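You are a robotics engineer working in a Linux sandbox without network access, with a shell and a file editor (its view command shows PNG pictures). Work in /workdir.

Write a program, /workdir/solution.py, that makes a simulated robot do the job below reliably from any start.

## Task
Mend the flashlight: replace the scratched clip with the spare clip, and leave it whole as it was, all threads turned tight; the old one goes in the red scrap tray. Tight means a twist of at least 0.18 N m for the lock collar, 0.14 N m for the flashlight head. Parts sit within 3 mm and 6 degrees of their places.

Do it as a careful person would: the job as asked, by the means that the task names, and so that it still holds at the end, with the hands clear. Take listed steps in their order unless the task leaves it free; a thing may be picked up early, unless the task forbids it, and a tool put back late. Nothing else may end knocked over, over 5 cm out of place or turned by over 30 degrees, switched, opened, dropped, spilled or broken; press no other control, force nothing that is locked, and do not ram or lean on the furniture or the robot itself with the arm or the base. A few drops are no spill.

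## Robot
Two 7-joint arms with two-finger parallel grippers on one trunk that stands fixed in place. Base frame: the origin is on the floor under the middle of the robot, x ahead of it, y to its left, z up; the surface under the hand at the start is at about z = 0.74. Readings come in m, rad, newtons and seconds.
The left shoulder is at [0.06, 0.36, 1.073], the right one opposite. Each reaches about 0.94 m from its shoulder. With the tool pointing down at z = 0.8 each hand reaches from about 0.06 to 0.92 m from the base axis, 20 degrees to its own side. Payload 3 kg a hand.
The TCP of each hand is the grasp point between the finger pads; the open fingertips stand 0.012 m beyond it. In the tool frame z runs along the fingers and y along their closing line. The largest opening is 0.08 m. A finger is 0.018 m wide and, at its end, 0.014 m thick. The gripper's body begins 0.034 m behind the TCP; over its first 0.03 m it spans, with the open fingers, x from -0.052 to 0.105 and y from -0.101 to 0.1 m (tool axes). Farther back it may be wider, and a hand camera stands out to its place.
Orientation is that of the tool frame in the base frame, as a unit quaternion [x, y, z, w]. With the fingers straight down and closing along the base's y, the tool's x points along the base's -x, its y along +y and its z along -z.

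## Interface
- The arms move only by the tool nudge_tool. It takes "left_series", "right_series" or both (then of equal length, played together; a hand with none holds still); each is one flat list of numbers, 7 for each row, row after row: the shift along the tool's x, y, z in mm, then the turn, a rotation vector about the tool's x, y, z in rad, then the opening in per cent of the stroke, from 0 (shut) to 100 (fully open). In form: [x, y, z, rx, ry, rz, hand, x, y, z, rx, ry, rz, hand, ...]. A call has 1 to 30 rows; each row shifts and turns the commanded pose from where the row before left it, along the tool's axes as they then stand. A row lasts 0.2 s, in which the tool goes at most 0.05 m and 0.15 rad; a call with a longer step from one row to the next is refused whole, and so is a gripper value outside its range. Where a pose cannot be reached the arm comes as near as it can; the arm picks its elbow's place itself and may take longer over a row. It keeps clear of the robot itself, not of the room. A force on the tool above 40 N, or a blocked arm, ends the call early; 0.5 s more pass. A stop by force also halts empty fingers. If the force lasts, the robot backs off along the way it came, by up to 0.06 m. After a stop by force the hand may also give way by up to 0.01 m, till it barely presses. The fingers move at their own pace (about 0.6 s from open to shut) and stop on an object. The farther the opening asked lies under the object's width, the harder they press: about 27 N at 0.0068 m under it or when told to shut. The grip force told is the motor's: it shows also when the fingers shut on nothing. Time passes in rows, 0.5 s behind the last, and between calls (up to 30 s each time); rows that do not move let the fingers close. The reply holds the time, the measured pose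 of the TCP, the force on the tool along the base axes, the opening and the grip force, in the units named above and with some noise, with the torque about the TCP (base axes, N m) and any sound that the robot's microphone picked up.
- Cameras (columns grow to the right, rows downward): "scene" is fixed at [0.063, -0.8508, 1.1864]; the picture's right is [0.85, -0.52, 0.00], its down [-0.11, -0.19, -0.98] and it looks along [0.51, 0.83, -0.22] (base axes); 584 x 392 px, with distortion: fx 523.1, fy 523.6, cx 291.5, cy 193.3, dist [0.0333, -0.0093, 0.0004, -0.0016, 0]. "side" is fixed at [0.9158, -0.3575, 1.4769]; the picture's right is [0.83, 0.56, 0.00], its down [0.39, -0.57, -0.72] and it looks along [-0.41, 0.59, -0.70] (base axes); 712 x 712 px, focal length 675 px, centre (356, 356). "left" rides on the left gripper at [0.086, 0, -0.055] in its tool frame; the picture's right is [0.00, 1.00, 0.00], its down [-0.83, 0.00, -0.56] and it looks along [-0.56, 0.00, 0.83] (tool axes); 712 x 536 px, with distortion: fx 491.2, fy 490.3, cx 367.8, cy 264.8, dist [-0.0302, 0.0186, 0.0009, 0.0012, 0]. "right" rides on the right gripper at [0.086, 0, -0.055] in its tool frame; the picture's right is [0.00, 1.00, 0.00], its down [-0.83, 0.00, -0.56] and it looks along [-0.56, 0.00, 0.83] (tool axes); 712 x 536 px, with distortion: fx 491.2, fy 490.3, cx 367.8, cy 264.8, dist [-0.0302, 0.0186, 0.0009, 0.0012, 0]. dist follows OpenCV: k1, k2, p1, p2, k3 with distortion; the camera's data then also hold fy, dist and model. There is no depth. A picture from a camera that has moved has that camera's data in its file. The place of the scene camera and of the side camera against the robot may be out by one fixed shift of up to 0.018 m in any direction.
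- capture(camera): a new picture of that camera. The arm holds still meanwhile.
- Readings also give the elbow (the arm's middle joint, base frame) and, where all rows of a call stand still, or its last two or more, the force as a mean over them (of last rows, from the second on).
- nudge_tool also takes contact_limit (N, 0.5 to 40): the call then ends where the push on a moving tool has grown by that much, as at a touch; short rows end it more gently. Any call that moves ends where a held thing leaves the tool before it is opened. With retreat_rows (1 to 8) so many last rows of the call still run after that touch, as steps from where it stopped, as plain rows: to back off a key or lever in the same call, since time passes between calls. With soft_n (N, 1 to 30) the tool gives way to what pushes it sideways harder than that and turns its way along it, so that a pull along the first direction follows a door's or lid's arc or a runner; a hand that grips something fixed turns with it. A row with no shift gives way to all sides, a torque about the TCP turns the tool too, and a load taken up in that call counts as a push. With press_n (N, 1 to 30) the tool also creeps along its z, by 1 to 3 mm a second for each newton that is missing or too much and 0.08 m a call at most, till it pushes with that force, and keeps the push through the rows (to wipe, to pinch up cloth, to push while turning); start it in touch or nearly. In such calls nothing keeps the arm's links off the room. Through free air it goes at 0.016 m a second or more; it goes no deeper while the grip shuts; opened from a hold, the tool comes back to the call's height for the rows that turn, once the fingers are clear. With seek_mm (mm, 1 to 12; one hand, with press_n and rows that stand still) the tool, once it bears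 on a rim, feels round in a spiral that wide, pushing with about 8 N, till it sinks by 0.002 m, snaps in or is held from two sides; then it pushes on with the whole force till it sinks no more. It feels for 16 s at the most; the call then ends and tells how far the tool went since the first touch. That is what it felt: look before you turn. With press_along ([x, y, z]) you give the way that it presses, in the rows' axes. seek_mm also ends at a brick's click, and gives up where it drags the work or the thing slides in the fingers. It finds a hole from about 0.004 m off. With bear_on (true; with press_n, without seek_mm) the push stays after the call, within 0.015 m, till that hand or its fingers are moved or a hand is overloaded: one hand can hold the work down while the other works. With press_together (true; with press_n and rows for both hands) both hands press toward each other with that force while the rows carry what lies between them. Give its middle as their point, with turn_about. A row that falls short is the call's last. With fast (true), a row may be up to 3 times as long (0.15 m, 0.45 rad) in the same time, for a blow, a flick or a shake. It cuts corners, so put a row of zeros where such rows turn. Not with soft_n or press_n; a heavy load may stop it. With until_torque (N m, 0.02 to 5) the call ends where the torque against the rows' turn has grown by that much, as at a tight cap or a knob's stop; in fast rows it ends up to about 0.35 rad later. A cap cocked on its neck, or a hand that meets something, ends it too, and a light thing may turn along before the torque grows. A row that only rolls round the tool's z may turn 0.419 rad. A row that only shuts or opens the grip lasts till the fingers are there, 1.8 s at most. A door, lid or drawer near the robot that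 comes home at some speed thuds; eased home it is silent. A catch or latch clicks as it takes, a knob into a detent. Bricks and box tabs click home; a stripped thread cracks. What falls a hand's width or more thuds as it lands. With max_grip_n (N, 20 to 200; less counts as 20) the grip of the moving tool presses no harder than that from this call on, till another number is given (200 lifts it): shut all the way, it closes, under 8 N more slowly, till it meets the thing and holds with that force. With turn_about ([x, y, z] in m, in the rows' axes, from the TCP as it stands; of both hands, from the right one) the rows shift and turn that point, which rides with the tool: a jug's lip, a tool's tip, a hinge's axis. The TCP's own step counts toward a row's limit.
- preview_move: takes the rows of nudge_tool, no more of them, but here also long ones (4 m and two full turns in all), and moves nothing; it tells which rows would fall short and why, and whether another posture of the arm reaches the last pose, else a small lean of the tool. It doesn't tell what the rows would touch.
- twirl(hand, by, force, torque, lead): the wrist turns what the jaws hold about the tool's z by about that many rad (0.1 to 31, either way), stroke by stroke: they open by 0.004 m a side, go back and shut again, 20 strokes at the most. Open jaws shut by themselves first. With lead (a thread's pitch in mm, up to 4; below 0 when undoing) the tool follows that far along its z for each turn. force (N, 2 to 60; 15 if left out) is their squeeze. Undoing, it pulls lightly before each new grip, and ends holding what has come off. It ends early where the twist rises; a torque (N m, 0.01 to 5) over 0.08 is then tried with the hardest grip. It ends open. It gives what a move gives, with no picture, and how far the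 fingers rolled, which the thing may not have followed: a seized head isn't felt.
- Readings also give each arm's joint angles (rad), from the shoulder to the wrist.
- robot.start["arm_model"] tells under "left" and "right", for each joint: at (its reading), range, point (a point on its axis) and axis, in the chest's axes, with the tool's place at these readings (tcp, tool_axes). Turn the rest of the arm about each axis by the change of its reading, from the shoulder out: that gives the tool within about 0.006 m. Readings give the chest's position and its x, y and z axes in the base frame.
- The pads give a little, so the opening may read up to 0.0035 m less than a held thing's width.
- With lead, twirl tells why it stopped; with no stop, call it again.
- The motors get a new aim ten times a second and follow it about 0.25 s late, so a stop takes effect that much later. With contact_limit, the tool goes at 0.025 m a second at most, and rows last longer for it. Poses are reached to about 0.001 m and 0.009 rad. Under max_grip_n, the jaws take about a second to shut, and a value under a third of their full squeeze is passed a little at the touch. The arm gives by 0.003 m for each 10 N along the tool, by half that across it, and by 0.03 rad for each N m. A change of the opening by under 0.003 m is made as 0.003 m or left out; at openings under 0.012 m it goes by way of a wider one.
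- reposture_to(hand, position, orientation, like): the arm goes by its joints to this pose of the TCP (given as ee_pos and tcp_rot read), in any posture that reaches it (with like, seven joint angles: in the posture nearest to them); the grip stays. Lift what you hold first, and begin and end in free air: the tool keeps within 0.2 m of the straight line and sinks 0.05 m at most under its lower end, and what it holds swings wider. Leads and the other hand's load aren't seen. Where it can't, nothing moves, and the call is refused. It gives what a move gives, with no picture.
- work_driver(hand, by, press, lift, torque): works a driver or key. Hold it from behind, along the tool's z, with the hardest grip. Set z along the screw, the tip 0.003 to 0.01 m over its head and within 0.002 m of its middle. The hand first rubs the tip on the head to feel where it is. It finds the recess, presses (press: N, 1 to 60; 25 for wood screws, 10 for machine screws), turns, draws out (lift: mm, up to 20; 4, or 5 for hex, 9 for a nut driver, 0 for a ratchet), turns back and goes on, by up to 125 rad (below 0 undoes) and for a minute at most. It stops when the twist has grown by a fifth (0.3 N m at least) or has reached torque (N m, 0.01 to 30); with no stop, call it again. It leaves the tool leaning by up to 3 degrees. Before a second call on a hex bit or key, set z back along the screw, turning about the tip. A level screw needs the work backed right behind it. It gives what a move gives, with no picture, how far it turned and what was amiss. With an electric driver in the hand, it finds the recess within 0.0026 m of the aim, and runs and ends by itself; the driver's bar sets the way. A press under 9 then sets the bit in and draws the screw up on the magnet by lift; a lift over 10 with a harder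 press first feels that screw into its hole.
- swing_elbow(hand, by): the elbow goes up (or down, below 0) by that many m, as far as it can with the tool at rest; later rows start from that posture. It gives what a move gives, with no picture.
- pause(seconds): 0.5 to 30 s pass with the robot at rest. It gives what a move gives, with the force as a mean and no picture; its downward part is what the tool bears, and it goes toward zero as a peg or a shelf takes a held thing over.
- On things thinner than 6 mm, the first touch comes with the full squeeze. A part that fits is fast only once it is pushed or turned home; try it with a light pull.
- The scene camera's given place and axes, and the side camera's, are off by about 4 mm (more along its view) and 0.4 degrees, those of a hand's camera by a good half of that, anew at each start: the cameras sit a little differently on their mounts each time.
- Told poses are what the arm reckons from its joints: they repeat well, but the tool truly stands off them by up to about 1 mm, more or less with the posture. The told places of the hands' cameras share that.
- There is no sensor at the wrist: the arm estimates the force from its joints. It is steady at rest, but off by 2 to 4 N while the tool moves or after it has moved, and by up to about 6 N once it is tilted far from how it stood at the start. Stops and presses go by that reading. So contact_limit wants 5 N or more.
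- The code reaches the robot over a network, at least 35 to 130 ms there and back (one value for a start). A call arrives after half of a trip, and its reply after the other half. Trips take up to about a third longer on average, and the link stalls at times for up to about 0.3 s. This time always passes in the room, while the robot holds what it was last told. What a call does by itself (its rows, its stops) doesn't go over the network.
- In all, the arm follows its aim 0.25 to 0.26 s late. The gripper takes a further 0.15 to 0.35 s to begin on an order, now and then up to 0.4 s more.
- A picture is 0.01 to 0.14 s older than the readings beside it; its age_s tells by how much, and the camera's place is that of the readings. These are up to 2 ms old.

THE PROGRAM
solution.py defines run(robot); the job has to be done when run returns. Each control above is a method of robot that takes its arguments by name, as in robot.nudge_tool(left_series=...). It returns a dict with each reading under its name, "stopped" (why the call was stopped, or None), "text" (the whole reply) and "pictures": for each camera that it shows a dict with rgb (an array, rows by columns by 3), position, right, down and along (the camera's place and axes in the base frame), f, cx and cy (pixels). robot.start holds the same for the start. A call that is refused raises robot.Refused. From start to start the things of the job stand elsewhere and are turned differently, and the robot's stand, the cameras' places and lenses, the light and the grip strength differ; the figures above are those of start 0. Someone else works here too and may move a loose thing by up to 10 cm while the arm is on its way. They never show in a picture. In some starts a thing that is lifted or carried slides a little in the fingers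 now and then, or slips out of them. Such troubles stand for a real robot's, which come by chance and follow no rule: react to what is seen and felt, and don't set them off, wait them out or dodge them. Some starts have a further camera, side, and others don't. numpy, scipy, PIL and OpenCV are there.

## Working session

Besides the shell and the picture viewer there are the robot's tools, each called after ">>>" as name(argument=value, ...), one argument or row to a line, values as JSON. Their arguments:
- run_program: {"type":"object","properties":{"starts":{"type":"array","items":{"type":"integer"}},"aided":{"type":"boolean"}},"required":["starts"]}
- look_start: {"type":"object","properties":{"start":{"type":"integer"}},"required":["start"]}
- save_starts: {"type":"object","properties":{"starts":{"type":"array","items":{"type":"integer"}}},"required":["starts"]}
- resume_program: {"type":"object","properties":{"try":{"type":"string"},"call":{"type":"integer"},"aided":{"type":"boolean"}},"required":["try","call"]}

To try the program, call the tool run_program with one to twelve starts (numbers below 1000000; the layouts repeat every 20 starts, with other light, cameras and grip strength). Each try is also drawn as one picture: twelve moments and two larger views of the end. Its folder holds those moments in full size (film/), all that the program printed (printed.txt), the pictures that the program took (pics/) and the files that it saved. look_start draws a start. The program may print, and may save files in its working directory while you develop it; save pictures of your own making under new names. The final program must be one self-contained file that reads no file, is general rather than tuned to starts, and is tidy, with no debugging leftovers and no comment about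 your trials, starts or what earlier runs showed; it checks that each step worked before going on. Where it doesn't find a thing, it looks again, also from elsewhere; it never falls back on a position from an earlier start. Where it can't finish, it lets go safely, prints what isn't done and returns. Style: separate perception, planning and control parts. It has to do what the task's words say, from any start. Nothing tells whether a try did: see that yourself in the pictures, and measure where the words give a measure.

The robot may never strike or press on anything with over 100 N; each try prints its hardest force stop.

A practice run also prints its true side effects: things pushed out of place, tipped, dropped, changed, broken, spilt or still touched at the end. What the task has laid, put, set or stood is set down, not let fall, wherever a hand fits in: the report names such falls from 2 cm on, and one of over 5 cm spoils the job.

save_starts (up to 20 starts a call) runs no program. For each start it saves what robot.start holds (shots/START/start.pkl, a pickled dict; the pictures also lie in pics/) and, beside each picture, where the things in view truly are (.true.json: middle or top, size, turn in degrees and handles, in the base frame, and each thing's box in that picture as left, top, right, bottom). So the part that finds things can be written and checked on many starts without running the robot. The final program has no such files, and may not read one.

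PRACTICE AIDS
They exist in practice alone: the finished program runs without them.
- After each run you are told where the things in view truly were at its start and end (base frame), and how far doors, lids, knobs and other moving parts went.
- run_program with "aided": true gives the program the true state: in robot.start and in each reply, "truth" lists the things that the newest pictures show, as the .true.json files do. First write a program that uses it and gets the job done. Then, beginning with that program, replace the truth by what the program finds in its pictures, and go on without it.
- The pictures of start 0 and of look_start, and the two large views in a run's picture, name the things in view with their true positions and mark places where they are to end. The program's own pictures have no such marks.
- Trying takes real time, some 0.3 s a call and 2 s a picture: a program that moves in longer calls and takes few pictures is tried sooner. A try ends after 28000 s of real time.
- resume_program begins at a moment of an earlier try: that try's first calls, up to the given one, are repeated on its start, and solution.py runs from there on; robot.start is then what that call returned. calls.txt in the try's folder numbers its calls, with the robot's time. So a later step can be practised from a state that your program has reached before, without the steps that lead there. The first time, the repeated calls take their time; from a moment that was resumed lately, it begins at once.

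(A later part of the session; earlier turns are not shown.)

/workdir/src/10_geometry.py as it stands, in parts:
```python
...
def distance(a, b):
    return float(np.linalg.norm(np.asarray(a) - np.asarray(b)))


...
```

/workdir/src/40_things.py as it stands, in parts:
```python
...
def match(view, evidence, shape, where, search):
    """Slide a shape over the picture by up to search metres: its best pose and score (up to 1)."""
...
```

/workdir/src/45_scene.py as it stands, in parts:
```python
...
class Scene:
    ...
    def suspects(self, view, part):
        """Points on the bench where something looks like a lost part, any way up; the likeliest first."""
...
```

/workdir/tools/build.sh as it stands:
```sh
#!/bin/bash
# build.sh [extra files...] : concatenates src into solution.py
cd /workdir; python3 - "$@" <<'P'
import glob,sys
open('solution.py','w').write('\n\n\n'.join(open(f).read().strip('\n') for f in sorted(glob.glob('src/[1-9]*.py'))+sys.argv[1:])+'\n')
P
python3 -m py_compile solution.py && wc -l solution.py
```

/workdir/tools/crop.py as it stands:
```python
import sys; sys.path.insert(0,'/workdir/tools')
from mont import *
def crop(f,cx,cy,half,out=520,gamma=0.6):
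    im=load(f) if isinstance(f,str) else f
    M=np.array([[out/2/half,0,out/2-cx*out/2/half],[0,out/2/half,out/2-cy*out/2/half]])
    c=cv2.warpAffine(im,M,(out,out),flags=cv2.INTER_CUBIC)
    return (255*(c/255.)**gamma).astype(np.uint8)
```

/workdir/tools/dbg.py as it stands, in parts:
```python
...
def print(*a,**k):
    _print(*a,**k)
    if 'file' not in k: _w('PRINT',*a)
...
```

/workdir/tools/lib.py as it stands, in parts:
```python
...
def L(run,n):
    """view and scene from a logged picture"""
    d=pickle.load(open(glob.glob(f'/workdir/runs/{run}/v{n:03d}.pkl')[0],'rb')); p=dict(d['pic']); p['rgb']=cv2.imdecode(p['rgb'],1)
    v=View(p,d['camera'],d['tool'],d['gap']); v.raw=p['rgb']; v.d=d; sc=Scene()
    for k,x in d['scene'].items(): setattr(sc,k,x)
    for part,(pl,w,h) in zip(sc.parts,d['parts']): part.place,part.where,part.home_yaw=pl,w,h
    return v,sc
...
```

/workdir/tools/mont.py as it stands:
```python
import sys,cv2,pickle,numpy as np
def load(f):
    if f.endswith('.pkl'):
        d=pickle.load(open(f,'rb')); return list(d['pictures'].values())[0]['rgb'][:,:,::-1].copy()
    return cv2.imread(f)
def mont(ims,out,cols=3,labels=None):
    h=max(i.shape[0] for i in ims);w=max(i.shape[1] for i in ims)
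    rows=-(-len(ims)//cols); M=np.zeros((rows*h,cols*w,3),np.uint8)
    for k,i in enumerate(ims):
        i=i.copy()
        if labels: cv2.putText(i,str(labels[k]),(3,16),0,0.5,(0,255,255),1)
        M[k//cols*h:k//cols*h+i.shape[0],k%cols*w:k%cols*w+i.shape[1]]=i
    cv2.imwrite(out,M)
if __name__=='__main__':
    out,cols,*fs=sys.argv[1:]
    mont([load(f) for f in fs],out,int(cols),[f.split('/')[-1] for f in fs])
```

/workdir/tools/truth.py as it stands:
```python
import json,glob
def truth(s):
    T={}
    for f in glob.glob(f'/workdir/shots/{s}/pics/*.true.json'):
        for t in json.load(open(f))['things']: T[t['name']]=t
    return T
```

```bash
cd /workdir/tools; cat > t29.py <<'E'
from lib import *
import time,re
for d in sorted(glob.glob('/workdir/runs/022_start*')):
    run=d.split('/')[-1]; ns=[]
    for l in open(d+'/log.txt'):
        if ' look v' in l: ns.append(int(l.split()[1][1:]))
        if l.startswith('DROP'):
            name=re.match(r'DROP (\D+) [\d.]+ ',l).group(1)
            out=[]
            for n in ns[-2:]:
                v,sc=L(run,n); part=[p for p in sc.parts if p.name==name][0]
                tr=v.d['truth'].get('flashlight head' if name=='top' else name)
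                t0=time.process_time(); s=sc.suspects(v,part)
                if tr is None: out.append('unseen n=%d'%len(s)); continue
                ds=[round(1000*distance(p[:2],tr['centre'][:2])) for p in s]
                out.append('z%.3f tilt %s %s %.1fs'%(tr['centre'][2],tr.get('tilt'),ds[:4],time.process_time()-t0))
            print(run,name,out)
E
python3 t29.py
```

```text
022_start1 top ['z0.765 tilt 0 [1, 152, 258, 110] 0.4s', 'z0.765 tilt 0 [20, 328, 144] 0.3s']
022_start1 lanyard ring ['z0.743 tilt 0 [2] 0.1s', 'z0.743 tilt 0 [2] 0.1s']
022_start1 grip ring ['z0.744 tilt 0 [1] 0.1s', 'z0.744 tilt 0 [] 0.0s']
022_start1 scratched clip ['z0.744 tilt 62 [17, 82, 114, 424] 1.8s', 'z0.744 tilt 62 [106, 95, 437, 118] 1.5s']
022_start1 spare clip ['z0.742 tilt 57 [16, 153, 134, 448] 1.2s', 'z0.742 tilt 57 [16, 149, 194, 468] 1.2s']
022_start10 top ['z0.765 tilt 0 [2, 273, 110, 268] 0.4s', 'z0.765 tilt 0 [145, 1, 277] 0.4s']
022_start10 lanyard ring ['z0.743 tilt 0 [2] 0.1s', 'z0.743 tilt 0 [1] 0.2s']
022_start10 grip ring ['z0.744 tilt 0 [0] 0.1s', 'z0.744 tilt 0 [] 0.0s']
022_start10 scratched clip ['z0.756 tilt 90 [22, 110, 456, 150] 2.1s', 'z0.756 tilt 90 [21, 464, 118, 158] 1.9s']
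022_start10 spare clip ['z0.742 tilt 57 [14, 28, 229, 209] 1.6s', 'z0.742 tilt 57 [16, 27, 87, 130] 1.2s']
022_start13 top ['z0.765 tilt 0 [12, 499, 113, 257] 0.4s', 'z0.765 tilt 0 [173, 119, 19, 397] 0.4s']
022_start13 grip ring ['z0.744 tilt 0 [1] 0.1s', 'z0.744 tilt 0 [2] 0.1s']
022_start13 scratched clip ['z0.756 tilt 90 [21, 107, 151, 516] 1.3s', 'z0.756 tilt 90 [153, 112, 521, 308] 1.6s']
022_start13 spare clip ['z0.742 tilt 57 [17, 25, 452, 162] 1.1s', 'z0.742 tilt 57 [17, 26, 151, 193] 1.3s']
022_start16 top ['z0.765 tilt 0 [1, 270, 156, 114] 0.5s', 'z0.765 tilt 0 [149, 2, 234] 0.3s']
022_start16 lanyard ring ['z0.743 tilt 0 [2] 0.1s', 'z0.743 tilt 0 [2] 0.2s']
022_start16 grip ring ['z0.744 tilt 0 [1] 0.1s', 'z0.744 tilt 0 [1] 0.1s']
022_start16 scratched clip ['z0.756 tilt 90 [419, 90, 118, 22] 1.8s', 'z0.756 tilt 90 [433, 108, 100, 124] 1.4s']
022_start16 spare clip ['z0.756 tilt 90 [23, 144, 16, 456] 1.7s', 'z0.756 tilt 90 [132, 175, 126, 471] 1.6s']
022_start18 top ['z0.759 tilt 90 [22, 349, 132, 205] 0.4s', 'z0.759 tilt 90 [278, 123, 135, 350] 0.3s']
022_start18 lanyard ring ['unseen n=1', 'unseen n=0']
022_start18 grip ring ['unseen n=1', 'unseen n=1']
022_start18 scratched clip ['unseen n=8', 'unseen n=9']
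022_start18 spare clip ['unseen n=5', 'unseen n=6']
022_start19 top ['z0.765 tilt 0 [9, 162, 266] 0.4s', 'z0.765 tilt 0 [171, 458, 196, 161] 0.4s']
022_start19 lanyard ring ['z0.743 tilt 0 [2] 0.1s', 'z0.743 tilt 0 [] 0.1s']
022_start19 grip ring ['z0.744 tilt 0 [1] 0.1s', 'z0.744 tilt 0 [] 0.1s']
022_start19 scratched clip ['z0.742 tilt 57 [15, 447, 25, 188] 1.5s', 'z0.742 tilt 57 [15, 454, 28, 187] 1.6s']
022_start3 top ['z0.765 tilt 0 [2, 110, 256] 0.3s', 'z0.765 tilt 0 [377, 117, 16] 0.3s']
022_start3 lanyard ring ['z0.003 tilt 0 [917] 0.1s', 'z0.003 tilt 0 [] 0.1s']
022_start3 grip ring ['z0.744 tilt 0 [1] 0.1s', 'z0.744 tilt 0 [1] 0.1s']
022_start3 scratched clip ['z0.756 tilt 90 [22, 19, 113, 109] 1.0s', 'z0.756 tilt 90 [20, 120, 104, 442] 1.3s']
022_start3 spare clip ['z0.744 tilt 62 [15, 5, 234, 365] 1.4s', 'z0.744 tilt 62 [13, 31, 383, 77] 1.3s']
022_start6 top ['z0.759 tilt 90 [19, 254, 135, 91] 0.3s', 'z0.759 tilt 90 [23, 328, 90, 259] 0.3s']
022_start6 lanyard ring ['z0.743 tilt 0 [1] 0.1s', 'z0.743 tilt 0 [1] 0.1s']
022_start6 grip ring ['z0.744 tilt 0 [1] 0.1s', 'z0.744 tilt 0 [] 0.0s']
022_start6 scratched clip ['z0.756 tilt 90 [22, 25, 76, 13] 1.9s', 'z0.756 tilt 90 [15, 459, 74, 417] 1.8s']
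022_start6 spare clip ['z0.756 tilt 90 [21, 86, 529, 177] 1.3s', 'z0.756 tilt 90 [238, 206, 543] 1.0s']
```

View /workdir/start0/pics/000_side.png

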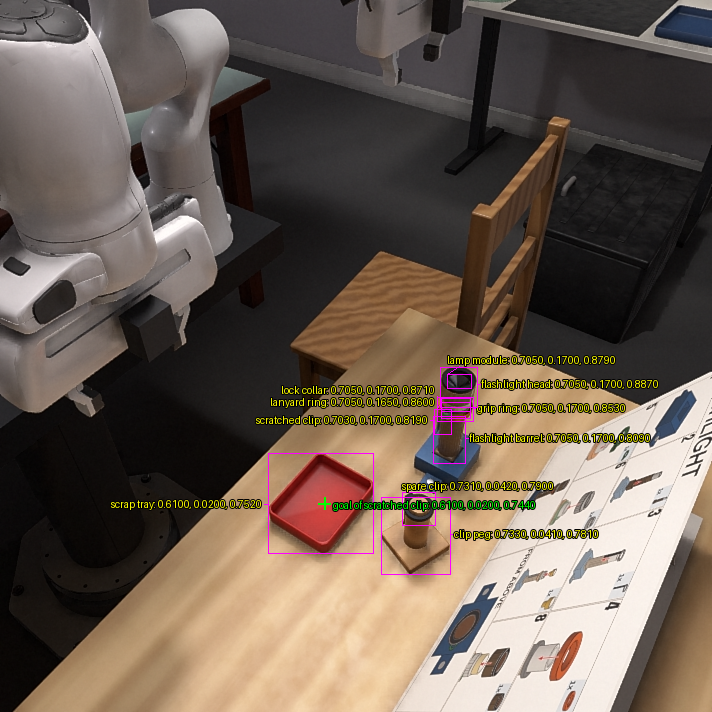

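```bash
cd /workdir; cat tools/summ.py; tools/build.sh tools/dbg.py
```

```text
import json,glob,pickle
import numpy as np
for s in range(20):
    T={}
    for f in glob.glob(f'shots/{s}/pics/*.true.json'):
        for t in json.load(open(f))['things']: T[t['name']]=t
    st=pickle.load(open(f'shots/{s}/start.pkl','rb'))
    print('== ',s, st['left_ee_pos'], st['right_ee_pos'], st['chest position'], list(st['pictures']))
    for n,t in sorted(T.items()):
        print('   %-20s'%n, t.get('centre',t.get('top')), t['size'], t['yaw'], t.get('foot_top_z'))
1915 solution.py
```

>>> run_program(
  starts=[21,28,27,26],
  aided=true,
)

```text
start 21: the program ran to its end; ended at 555 s after 333 calls; force stops 0; side effects: none; picture: runs/024_start21/film.png
truly, at the start (base frame, m): flashlight barrel middle [0.755, 0.07, 0.809], turned -90.0 degrees; spare clip middle [0.774, -0.141, 0.79], turned -107.0 degrees; grip ring middle [0.755, 0.07, 0.853], turned -90.0 degrees; lanyard ring middle [0.755, 0.065, 0.86], turned -90.0 degrees; lamp module middle [0.755, 0.07, 0.879], turned -90.0 degrees; lock collar middle [0.755, 0.07, 0.871], turned -90.0 degrees; flashlight head middle [0.755, 0.07, 0.887], turned -90.0 degrees; scratched clip middle [0.753, 0.07, 0.819], turned -90.0 degrees; red scrap tray top [0.682, -0.031, 0.744], turned 169.0 degrees; clip peg middle [0.776, -0.141, 0.781], turned -107.0 degrees; scrap tray middle [0.682, -0.031, 0.752], turned 169.0 degrees
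truly, at the end (base frame, m): flashlight barrel middle [0.755, 0.07, 0.809], turned -90.0 degrees; spare clip middle [0.754, 0.071, 0.819], turned -88.0 degrees; grip ring middle [0.755, 0.07, 0.853], turned -82.0 degrees; lanyard ring middle [0.755, 0.065, 0.86], turned -88.0 degrees; lamp module middle [0.755, 0.071, 0.879], turned 29.0 degrees; lock collar middle [0.755, 0.07, 0.871], turned 31.0 degrees; flashlight head middle [0.755, 0.07, 0.887], turned 31.0 degrees; scratched clip middle [0.688, -0.023, 0.746], turned 150.0 degrees; red scrap tray top [0.683, -0.029, 0.744], turned 169.0 degrees; scrap tray middle [0.683, -0.029, 0.752], turned 169.0 degrees; clip peg middle [0.776, -0.141, 0.781], turned -107.0 degrees; leaflet middle [0.984, -0.014, 0.873], turned -97.0 degrees
The flashlight is mended.

start 28: the program ran to its end; ended at 512 s after 310 calls; force stops 0; side effects: none; picture: runs/024_start28/film.png
truly, at the start (base frame, m): flashlight barrel middle [0.755, 0.02, 0.809], turned -90.0 degrees; spare clip middle [0.796, -0.178, 0.79], turned -120.0 degrees; grip ring middle [0.755, 0.02, 0.853], turned -90.0 degrees; lanyard ring middle [0.755, 0.015, 0.86], turned -90.0 degrees; lamp module middle [0.755, 0.02, 0.879], turned -90.0 degrees; lock collar middle [0.755, 0.02, 0.871], turned -90.0 degrees; flashlight head middle [0.755, 0.02, 0.887], turned -90.0 degrees; scratched clip middle [0.753, 0.02, 0.819], turned -90.0 degrees; red scrap tray top [0.66, -0.13, 0.744], turned -90.0 degrees; scrap tray middle [0.66, -0.13, 0.752], turned -90.0 degrees; clip peg middle [0.798, -0.179, 0.781], turned -120.0 degrees; plinth middle [0.88, -0.375, 0.754], turned -97.0 degrees; short ruler middle [0.857, -0.535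, 0.826], turned -90.0 degrees; plinth middle [0.865, -0.445, 0.754], turned -86.0 degrees
truly, at the end (base frame, m): flashlight barrel middle [0.755, 0.02, 0.809], turned -91.0 degrees; spare clip middle [0.754, 0.02, 0.819], turned -89.0 degrees; grip ring middle [0.755, 0.019, 0.853], turned -75.0 degrees; lanyard ring middle [0.755, 0.015, 0.86], turned -90.0 degrees; lamp module middle [0.755, 0.02, 0.879], turned 27.0 degrees; lock collar middle [0.755, 0.02, 0.871], turned 25.0 degrees; flashlight head middle [0.755, 0.02, 0.887], turned 24.0 degrees; scratched clip middle [0.668, -0.13, 0.746], turned 90.0 degrees; red scrap tray top [0.661, -0.13, 0.744], turned -90.0 degrees; scrap tray middle [0.661, -0.13, 0.752], turned -90.0 degrees; clip peg middle [0.798, -0.179, 0.781], turned -120.0 degrees
The flashlight is mended.

start 27: the program ran to its end; ended at 483 s after 297 calls; force stops 0; side effects: none; picture: runs/024_start27/film.png
truly, at the start (base frame, m): flashlight barrel middle [0.755, 0.12, 0.809], turned -90.0 degrees; spare clip middle [0.798, -0.049, 0.79], turned -82.0 degrees; grip ring middle [0.755, 0.12, 0.853], turned -90.0 degrees; lanyard ring middle [0.755, 0.115, 0.86], turned -90.0 degrees; lamp module middle [0.755, 0.12, 0.879], turned -90.0 degrees; lock collar middle [0.755, 0.12, 0.871], turned -90.0 degrees; flashlight head middle [0.755, 0.12, 0.887], turned -90.0 degrees; scratched clip middle [0.753, 0.12, 0.819], turned -90.0 degrees; red scrap tray top [0.66, -0.03, 0.744], turned -90.0 degrees; scrap tray middle [0.66, -0.03, 0.752], turned -90.0 degrees; clip peg middle [0.8, -0.049, 0.781], turned -82.0 degrees
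truly, at the end (base frame, m): flashlight barrel middle [0.755, 0.12, 0.809], turned -90.0 degrees; spare clip middle [0.754, 0.12, 0.819], turned -89.0 degrees; grip ring middle [0.755, 0.12, 0.853], turned -86.0 degrees; lanyard ring middle [0.755, 0.114, 0.86], turned -88.0 degrees; lamp module middle [0.755, 0.12, 0.879], turned 38.0 degrees; lock collar middle [0.755, 0.12, 0.871], turned 39.0 degrees; flashlight head middle [0.755, 0.12, 0.887], turned 39.0 degrees; scratched clip middle [0.668, -0.029, 0.746], turned 90.0 degrees; red scrap tray top [0.661, -0.03, 0.744], turned -90.0 degrees; scrap tray middle [0.661, -0.03, 0.752], turned -90.0 degrees; clip peg middle [0.8, -0.049, 0.781], turned -82.0 degrees
The flashlight is mended.

start 26: the program ran to its end; ended at 749 s after 422 calls; force stops 0; side effects: none; picture: runs/024_start26/film.png
truly, at the start (base frame, m): flashlight barrel middle [0.605, 0.02, 0.809], turned -90.0 degrees; spare clip middle [0.548, -0.113, 0.79], turned -67.0 degrees; grip ring middle [0.605, 0.02, 0.853], turned -90.0 degrees; lanyard ring middle [0.605, 0.015, 0.86], turned -90.0 degrees; lamp module middle [0.605, 0.02, 0.879], turned -90.0 degrees; lock collar middle [0.605, 0.02, 0.871], turned -90.0 degrees; flashlight head middle [0.605, 0.02, 0.887], turned -90.0 degrees; scratched clip middle [0.603, 0.02, 0.819], turned -90.0 degrees; red scrap tray top [0.691, -0.005, 0.744], turned 100.0 degrees; clip peg middle [0.55, -0.112, 0.781], turned -67.0 degrees; scrap tray middle [0.691, -0.005, 0.752], turned 100.0 degrees; plinth middle [0.73, -0.375, 0.754], turned -97.0 degrees
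truly, at the end (base frame, m): flashlight barrel middle [0.605, 0.02, 0.809], turned -89.0 degrees; spare clip middle [0.604, 0.02, 0.819], turned -86.0 degrees; grip ring middle [0.605, 0.02, 0.853], turned -87.0 degrees; lanyard ring middle [0.606, 0.015, 0.86], turned -86.0 degrees; lamp module middle [0.605, 0.02, 0.879], turned -26.0 degrees; lock collar middle [0.605, 0.02, 0.871], turned -29.0 degrees; flashlight head middle [0.527, 0.097, 0.753], turned 84.0 degrees; scratched clip middle [0.686, -0.02, 0.746], turned -109.0 degrees; red scrap tray top [0.69, -0.01, 0.744], turned 97.0 degrees; scrap tray middle [0.69, -0.01, 0.752], turned 97.0 degrees; clip peg middle [0.55, -0.112, 0.781], turned -67.0 degrees; leaflet middle [0.862, -0.027, 0.873], turned -89.0 degrees; short ruler middle [0.707, -0.535, 0.826], turned -90.0 degrees
Trying again: the left arm was stopped: stopped in row 14 (left hand): the held thing left the tool; the commanded pose is now the measured one.
Trying again: the barrel rises with the lanyard ring.
Trying again: nothing bears the top.
Trying again: nothing bears the top.
Trying again: nothing bears the top.
Trying again: nothing bears the top.
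Trying again: nothing bears the top.
Trying again: nothing bears the top.
Trying again: nothing bears the top.
Stopped: nothing bears the top. Not done: screw the top tight; see that the scratched clip is still in the tray.
```

```bash
cd /workdir; grep -n "PRINT" runs/024_start26/log.txt | head -4; awk 'NR>=28 && NR<=110' runs/024_start26/log.txt | cut -c1-210
```

```text
62:PRINT Trying again: the left arm was stopped: stopped in row 14 (left hand): the held thing left the tool; the commanded pose is now the measured one.
100:PRINT Trying again: the barrel rises with the lanyard ring.
508:PRINT Trying again: nothing bears the top.
519:PRINT Trying again: nothing bears the top.
#18 t38 l close_on<grip_top<unscrew<take [606.1 20.4 896.2] y-169.4 l0.2 gap54.1 G0 Fz -0.3 Tz 0.04  
#19 t40 l set_fingers<close_on<grip_top<unscrew<take [606.1 20.4 896.4] y-169.3 l0.3 gap39.5 G45 Fz 1.4 Tz 0.22  
#20 t42 l roll<unscrew<take [605.1 19.4 897.4] y10.7 l0.1 gap38.4 G45 Fz 2.2 Tz 0.0  
#21 t43 l set_fingers<regrip<unscrew<take [605.7 20.2 896.6] y10.7 l0.1 gap54.4 G0 Fz -0.2 Tz 0.08  
#22 t45 l roll<regrip<unscrew<take [605.8 20.1 897.1] y-169.4 l0.5 gap54.4 G0 Fz 1.6 Tz 0.21  
#23 t46 l set_fingers<regrip<unscrew<take [605.8 20.0 897.1] y-169.4 l0.4 gap38.6 G45 Fz 1.8 Tz 0.23  
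#24 t49 l roll<unscrew<take [606.1 19.7 897.7] y11.0 l0.6 gap38.6 G45 Fz 1.4 Tz 0.13  
#25 t50 l set_fingers<regrip<unscrew<take [606.0 19.7 897.6] y10.4 l0.1 gap53.6 G0 Fz 0.6 Tz 0.24  
#26 t52 l roll<regrip<unscrew<take [605.9 20.1 897.6] y-169.8 l0.4 gap53.6 G0 Fz 1.9 Tz 0.28  
#27 t54 l set_fingers<regrip<unscrew<take [605.9 19.9 897.4] y-169.6 l0.4 gap38.6 G45 Fz 1.3 Tz 0.21  
#28 t56 l roll<unscrew<take [605.9 19.3 898.2] y10.6 l0.3 gap38.6 G45 Fz 0.7 Tz 0.03  
#29 t57 l set_fingers<regrip<unscrew<take [605.9 21.0 898.2] y10.7 l0.3 gap53.4 G0 Fz -1.1 Tz -0.07  
#30 t59 l roll<regrip<unscrew<take [605.5 20.0 898.2] y-169.7 l0.1 gap53.4 G0 Fz 0.7 Tz -0.11  
#31 t61 l set_fingers<regrip<unscrew<take [606.2 20.3 898.1] y-169.4 l0.1 gap38.6 G45 Fz 1.5 Tz 0.08  
#32 t63 l roll<unscrew<take [605.8 20.0 898.8] y10.8 l0.3 gap38.6 G45 Fz 2.1 Tz -0.07  
#33 t64 l set_fingers<regrip<unscrew<take [605.8 20.2 898.4] y10.7 l0.3 gap53.4 G0 Fz -0.5 Tz 0.1  
#34 t66 l roll<regrip<unscrew<take [606.3 20.0 898.2] y-170.0 l0.4 gap53.4 G0 Fz 0.8 Tz -0.02  
#35 t68 l set_fingers<regrip<unscrew<take [606.1 20.0 898.1] y-169.6 l0.4 gap38.7 G45 Fz 1.3 Tz 0.0  
#36 t70 l roll<unscrew<take [605.7 20.0 898.9] y10.7 l0.5 gap38.7 G45 Fz 1.7 Tz 0.2  
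#37 t71 l set_fingers<regrip<unscrew<take [606.0 20.7 898.8] y10.7 l0.0 gap53.8 G0 Fz 0.9 Tz 0.08  
#38 t73 l roll<regrip<unscrew<take [605.8 20.6 898.8] y-170.0 l0.4 gap53.8 G0 Fz 1.1 Tz 0.03  
#39 t75 l set_fingers<regrip<unscrew<take [605.9 20.5 898.7] y-169.6 l0.4 gap38.6 G45 Fz 1.2 Tz 0.07  
#40 t77 l roll<unscrew<take [606.1 19.5 899.7] y10.4 l0.3 gap38.6 G45 Fz 0.0 Tz 0.09  
#41 t78 l set_fingers<regrip<unscrew<take [606.2 20.6 899.4] y10.4 l0.2 gap53.6 G0 Fz 0.2 Tz 0.19  
#42 t80 l roll<regrip<unscrew<take [605.9 19.8 899.5] y-169.8 l0.3 gap53.6 G0 Fz 0.2 Tz 0.11  
#43 t82 l set_fingers<regrip<unscrew<take [606.0 20.2 899.4] y-169.6 l0.3 gap38.6 G45 Fz 0.4 Tz -0.16  
#44 t84 l roll<unscrew<take [605.5 20.3 899.7] y10.8 l0.1 gap38.6 G46 Fz 0.5 Tz 0.02  
      look v008 #45 comes_off<unscrew<take 
#46 t86 l lift<comes_off<unscrew<take [605.7 20.4 907.3] y10.6 l0.0 gap38.6 G45 Fz -1.0 Tz 0.0  
      look v009 #47 comes_off<unscrew<take 
      comes_off ('top', True)
#48 t87 l lift<unscrew<take [605.9 19.9 919.9] y10.6 l0.1 gap38.6 G45 Fz -1.8 Tz 0.05  
      choose_place ('bench', '[538.2 137.0 740.0] y-100.0 t0.0', 'tool', '[538.2 137.0 773.7] y-100.0 l0.0')
#49 t91 l travel<hover_over<put_on_bench<put [551.8 114.6 924.4] y-78.7 l0.3 gap0.0 G28 Fz -0.1 Tz 0.05 STOP the held thing left the tool; the commanded pose is now the  ['heard: thud']
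PRINT Trying again: the left arm was stopped: stopped in row 14 (left hand): the held thing left the tool; the commanded pose is now the measured one.
#50 t92 l set_fingers<back_off [551.5 114.6 924.3] y-78.7 l0.3 gap56.5 G0 Fz 0.0 Tz 0.12  
#51 t94 l retreat<back_off [551.7 114.7 985.0] y-78.7 l0.3 gap56.5 G0 Fz -0.3 Tz -0.09  
#52 t98 l travel<look_down_on<search [606.1 20.1 951.6] y-0.1 l0.2 gap56.5 G0 Fz 0.3 Tz 0.0  
      look v010 #53 look_down_on<search 
      measure_axis (False, array([605.7,  20.1]))
      measure_seated ('top', False)
#54 t100 l travel<look_down_on<overviews<search [514.9 -10.1 1114.5] y0.0 l14.3 gap56.5 G0 Fz 0.5 Tz 0.08  
      look v011 #55 look_down_on<overviews<search 
      measure_leg (False, '[549.8 -112.5 816.0] y-0.3 t0.0')
      find_part ('spare clip', '[549.8 -112.5 816.0] y-0.3 t0.0')
      find_tray [689.3 -5.4 740.0] y99.5 t0.0
      suspects ('top', [array([551., 107., 776.]), array([766., -90., 772.]), array([602.,  20., 760.]), array([382., 163., 776.]), array([ 390., -118.,  760.])], {'name': 'flashlight head', 'centre': [0.552, 0
#56 t106 l travel<look_down_on<look_closely<search [551.4 107.4 851.6] y-101.0 l0.2 gap56.5 G0 Fz 0.7 Tz 0.15  
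      look v012 #57 look_down_on<look_closely<search 
#58 t110 l travel<look_down_on<look_closely<search [551.2 107.5 851.1] y-14.8 l0.3 gap56.5 G0 Fz 1.3 Tz -0.15  
      look v013 #59 look_down_on<look_closely<search 
      locate ('top', '[552.5 108.9 739.8] y-0.6 t0.5', 0.86)
#60 t114 l travel<look_down_on<overviews<survey<take [515.9 -10.6 1114.8] y-0.5 l14.5 gap56.5 G0 Fz 0.8 Tz -0.1  
      look v014 #61 look_down_on<overviews<survey<take 
      find_part ('top', '[551.2 107.8 740.0] y-0.6 t0.0')
      measure_leg (False, '[549.6 -112.5 816.0] y4.1 t0.0')
      find_part ('spare clip', '[549.6 -112.5 816.0] y4.1 t0.0')
      find_tray [689.4 -5.4 740.0] y99.4 t0.0
      plan_pick ('lanyard ring', 'left', '[-0.0 0.0 12.7] y-90.0 l0.0', 'world', '[605.7 20.1 869.7] y-89.5 l0.0')
#62 t118 l travel<look_down_on<inspect<take [605.9 20.4 925.9] y-89.3 l0.4 gap56.5 G0 Fz 0.7 Tz -0.09  
      look v015 #63 look_down_on<inspect<take 
      measure_axis (True, array([605.8,  20.4]))
      measure_seated ('lanyard ring', '[605.6 20.3 857.0] y-0.1 t0.0')
#64 t120 l travel<close_on<take [605.6 20.4 915.2] y-90.2 l0.1 gap47.5 G0 Fz -0.1 Tz 0.0  
#65 t123 l lower<close_on<take [605.8 20.4 872.5] y-90.2 l0.1 gap47.5 G0 Fz 1.1 Tz 0.18  
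#66 t124 l close_on<take [605.8 20.3 869.5] y-90.2 l0.1 gap47.5 G0 Fz 0.0 Tz 0.25  
#67 t126 l set_fingers<close_on<take [605.7 20.2 870.0] y-90.2 l0.1 gap33.9 G45 Fz 0.4 Tz 0.15  
      look v016 #68 comes_off<take 
#69 t127 l lift<comes_off<take [605.3 20.7 876.9] y-90.2 l0.2 gap33.9 G45 Fz -1.6 Tz -0.03  
      look v017 #70 comes_off<take 
#71 t129 l lift<comes_off<take [604.8 20.5 869.9] y-90.2 l0.1 gap33.9 G45 Fz 0.6 Tz 0.13  
      comes_off ('lanyard ring', False)
PRINT Trying again: the barrel rises with the lanyard ring.
#72 t130 l set_fingers<back_off [604.9 20.6 869.9] y-90.2 l0.1 gap55.8 G0 Fz 1.0 Tz 0.11  
#73 t132 l retreat<back_off [605.1 20.8 929.5] y-90.2 l0.2 gap55.8 G0 Fz 0.9 Tz 0.28  
#74 t136 l travel<look_down_on<overviews<survey<take [516.2 -9.7 1115.0] y-0.2 l14.3 gap55.8 G0 Fz -0.1 Tz 0.05  
      look v018 #75 look_down_on<overviews<survey<take 
      find_part ('top', '[551.5 107.8 740.0] y-0.6 t0.0')
      measure_leg (False, '[549.8 -112.6 816.0] y4.1 t0.0')
      find_part ('spare clip', '[549.8 -112.6 816.0] y4.1 t0.0')
      find_tray [689.4 -5.5 740.0] y99.5 t0.0
      plan_pick ('lanyard ring', 'left', '[-0.0 0.0 13.2] y-90.0 l0.0', 'world', '[605.6 20.3 870.2] y-90.1 l0.0')
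#76 t141 l travel<look_down_on<inspect<take [604.9 20.3 925.9] y-89.8 l0.3 gap55.8 G0 Fz 0.3 Tz 0.15  
```

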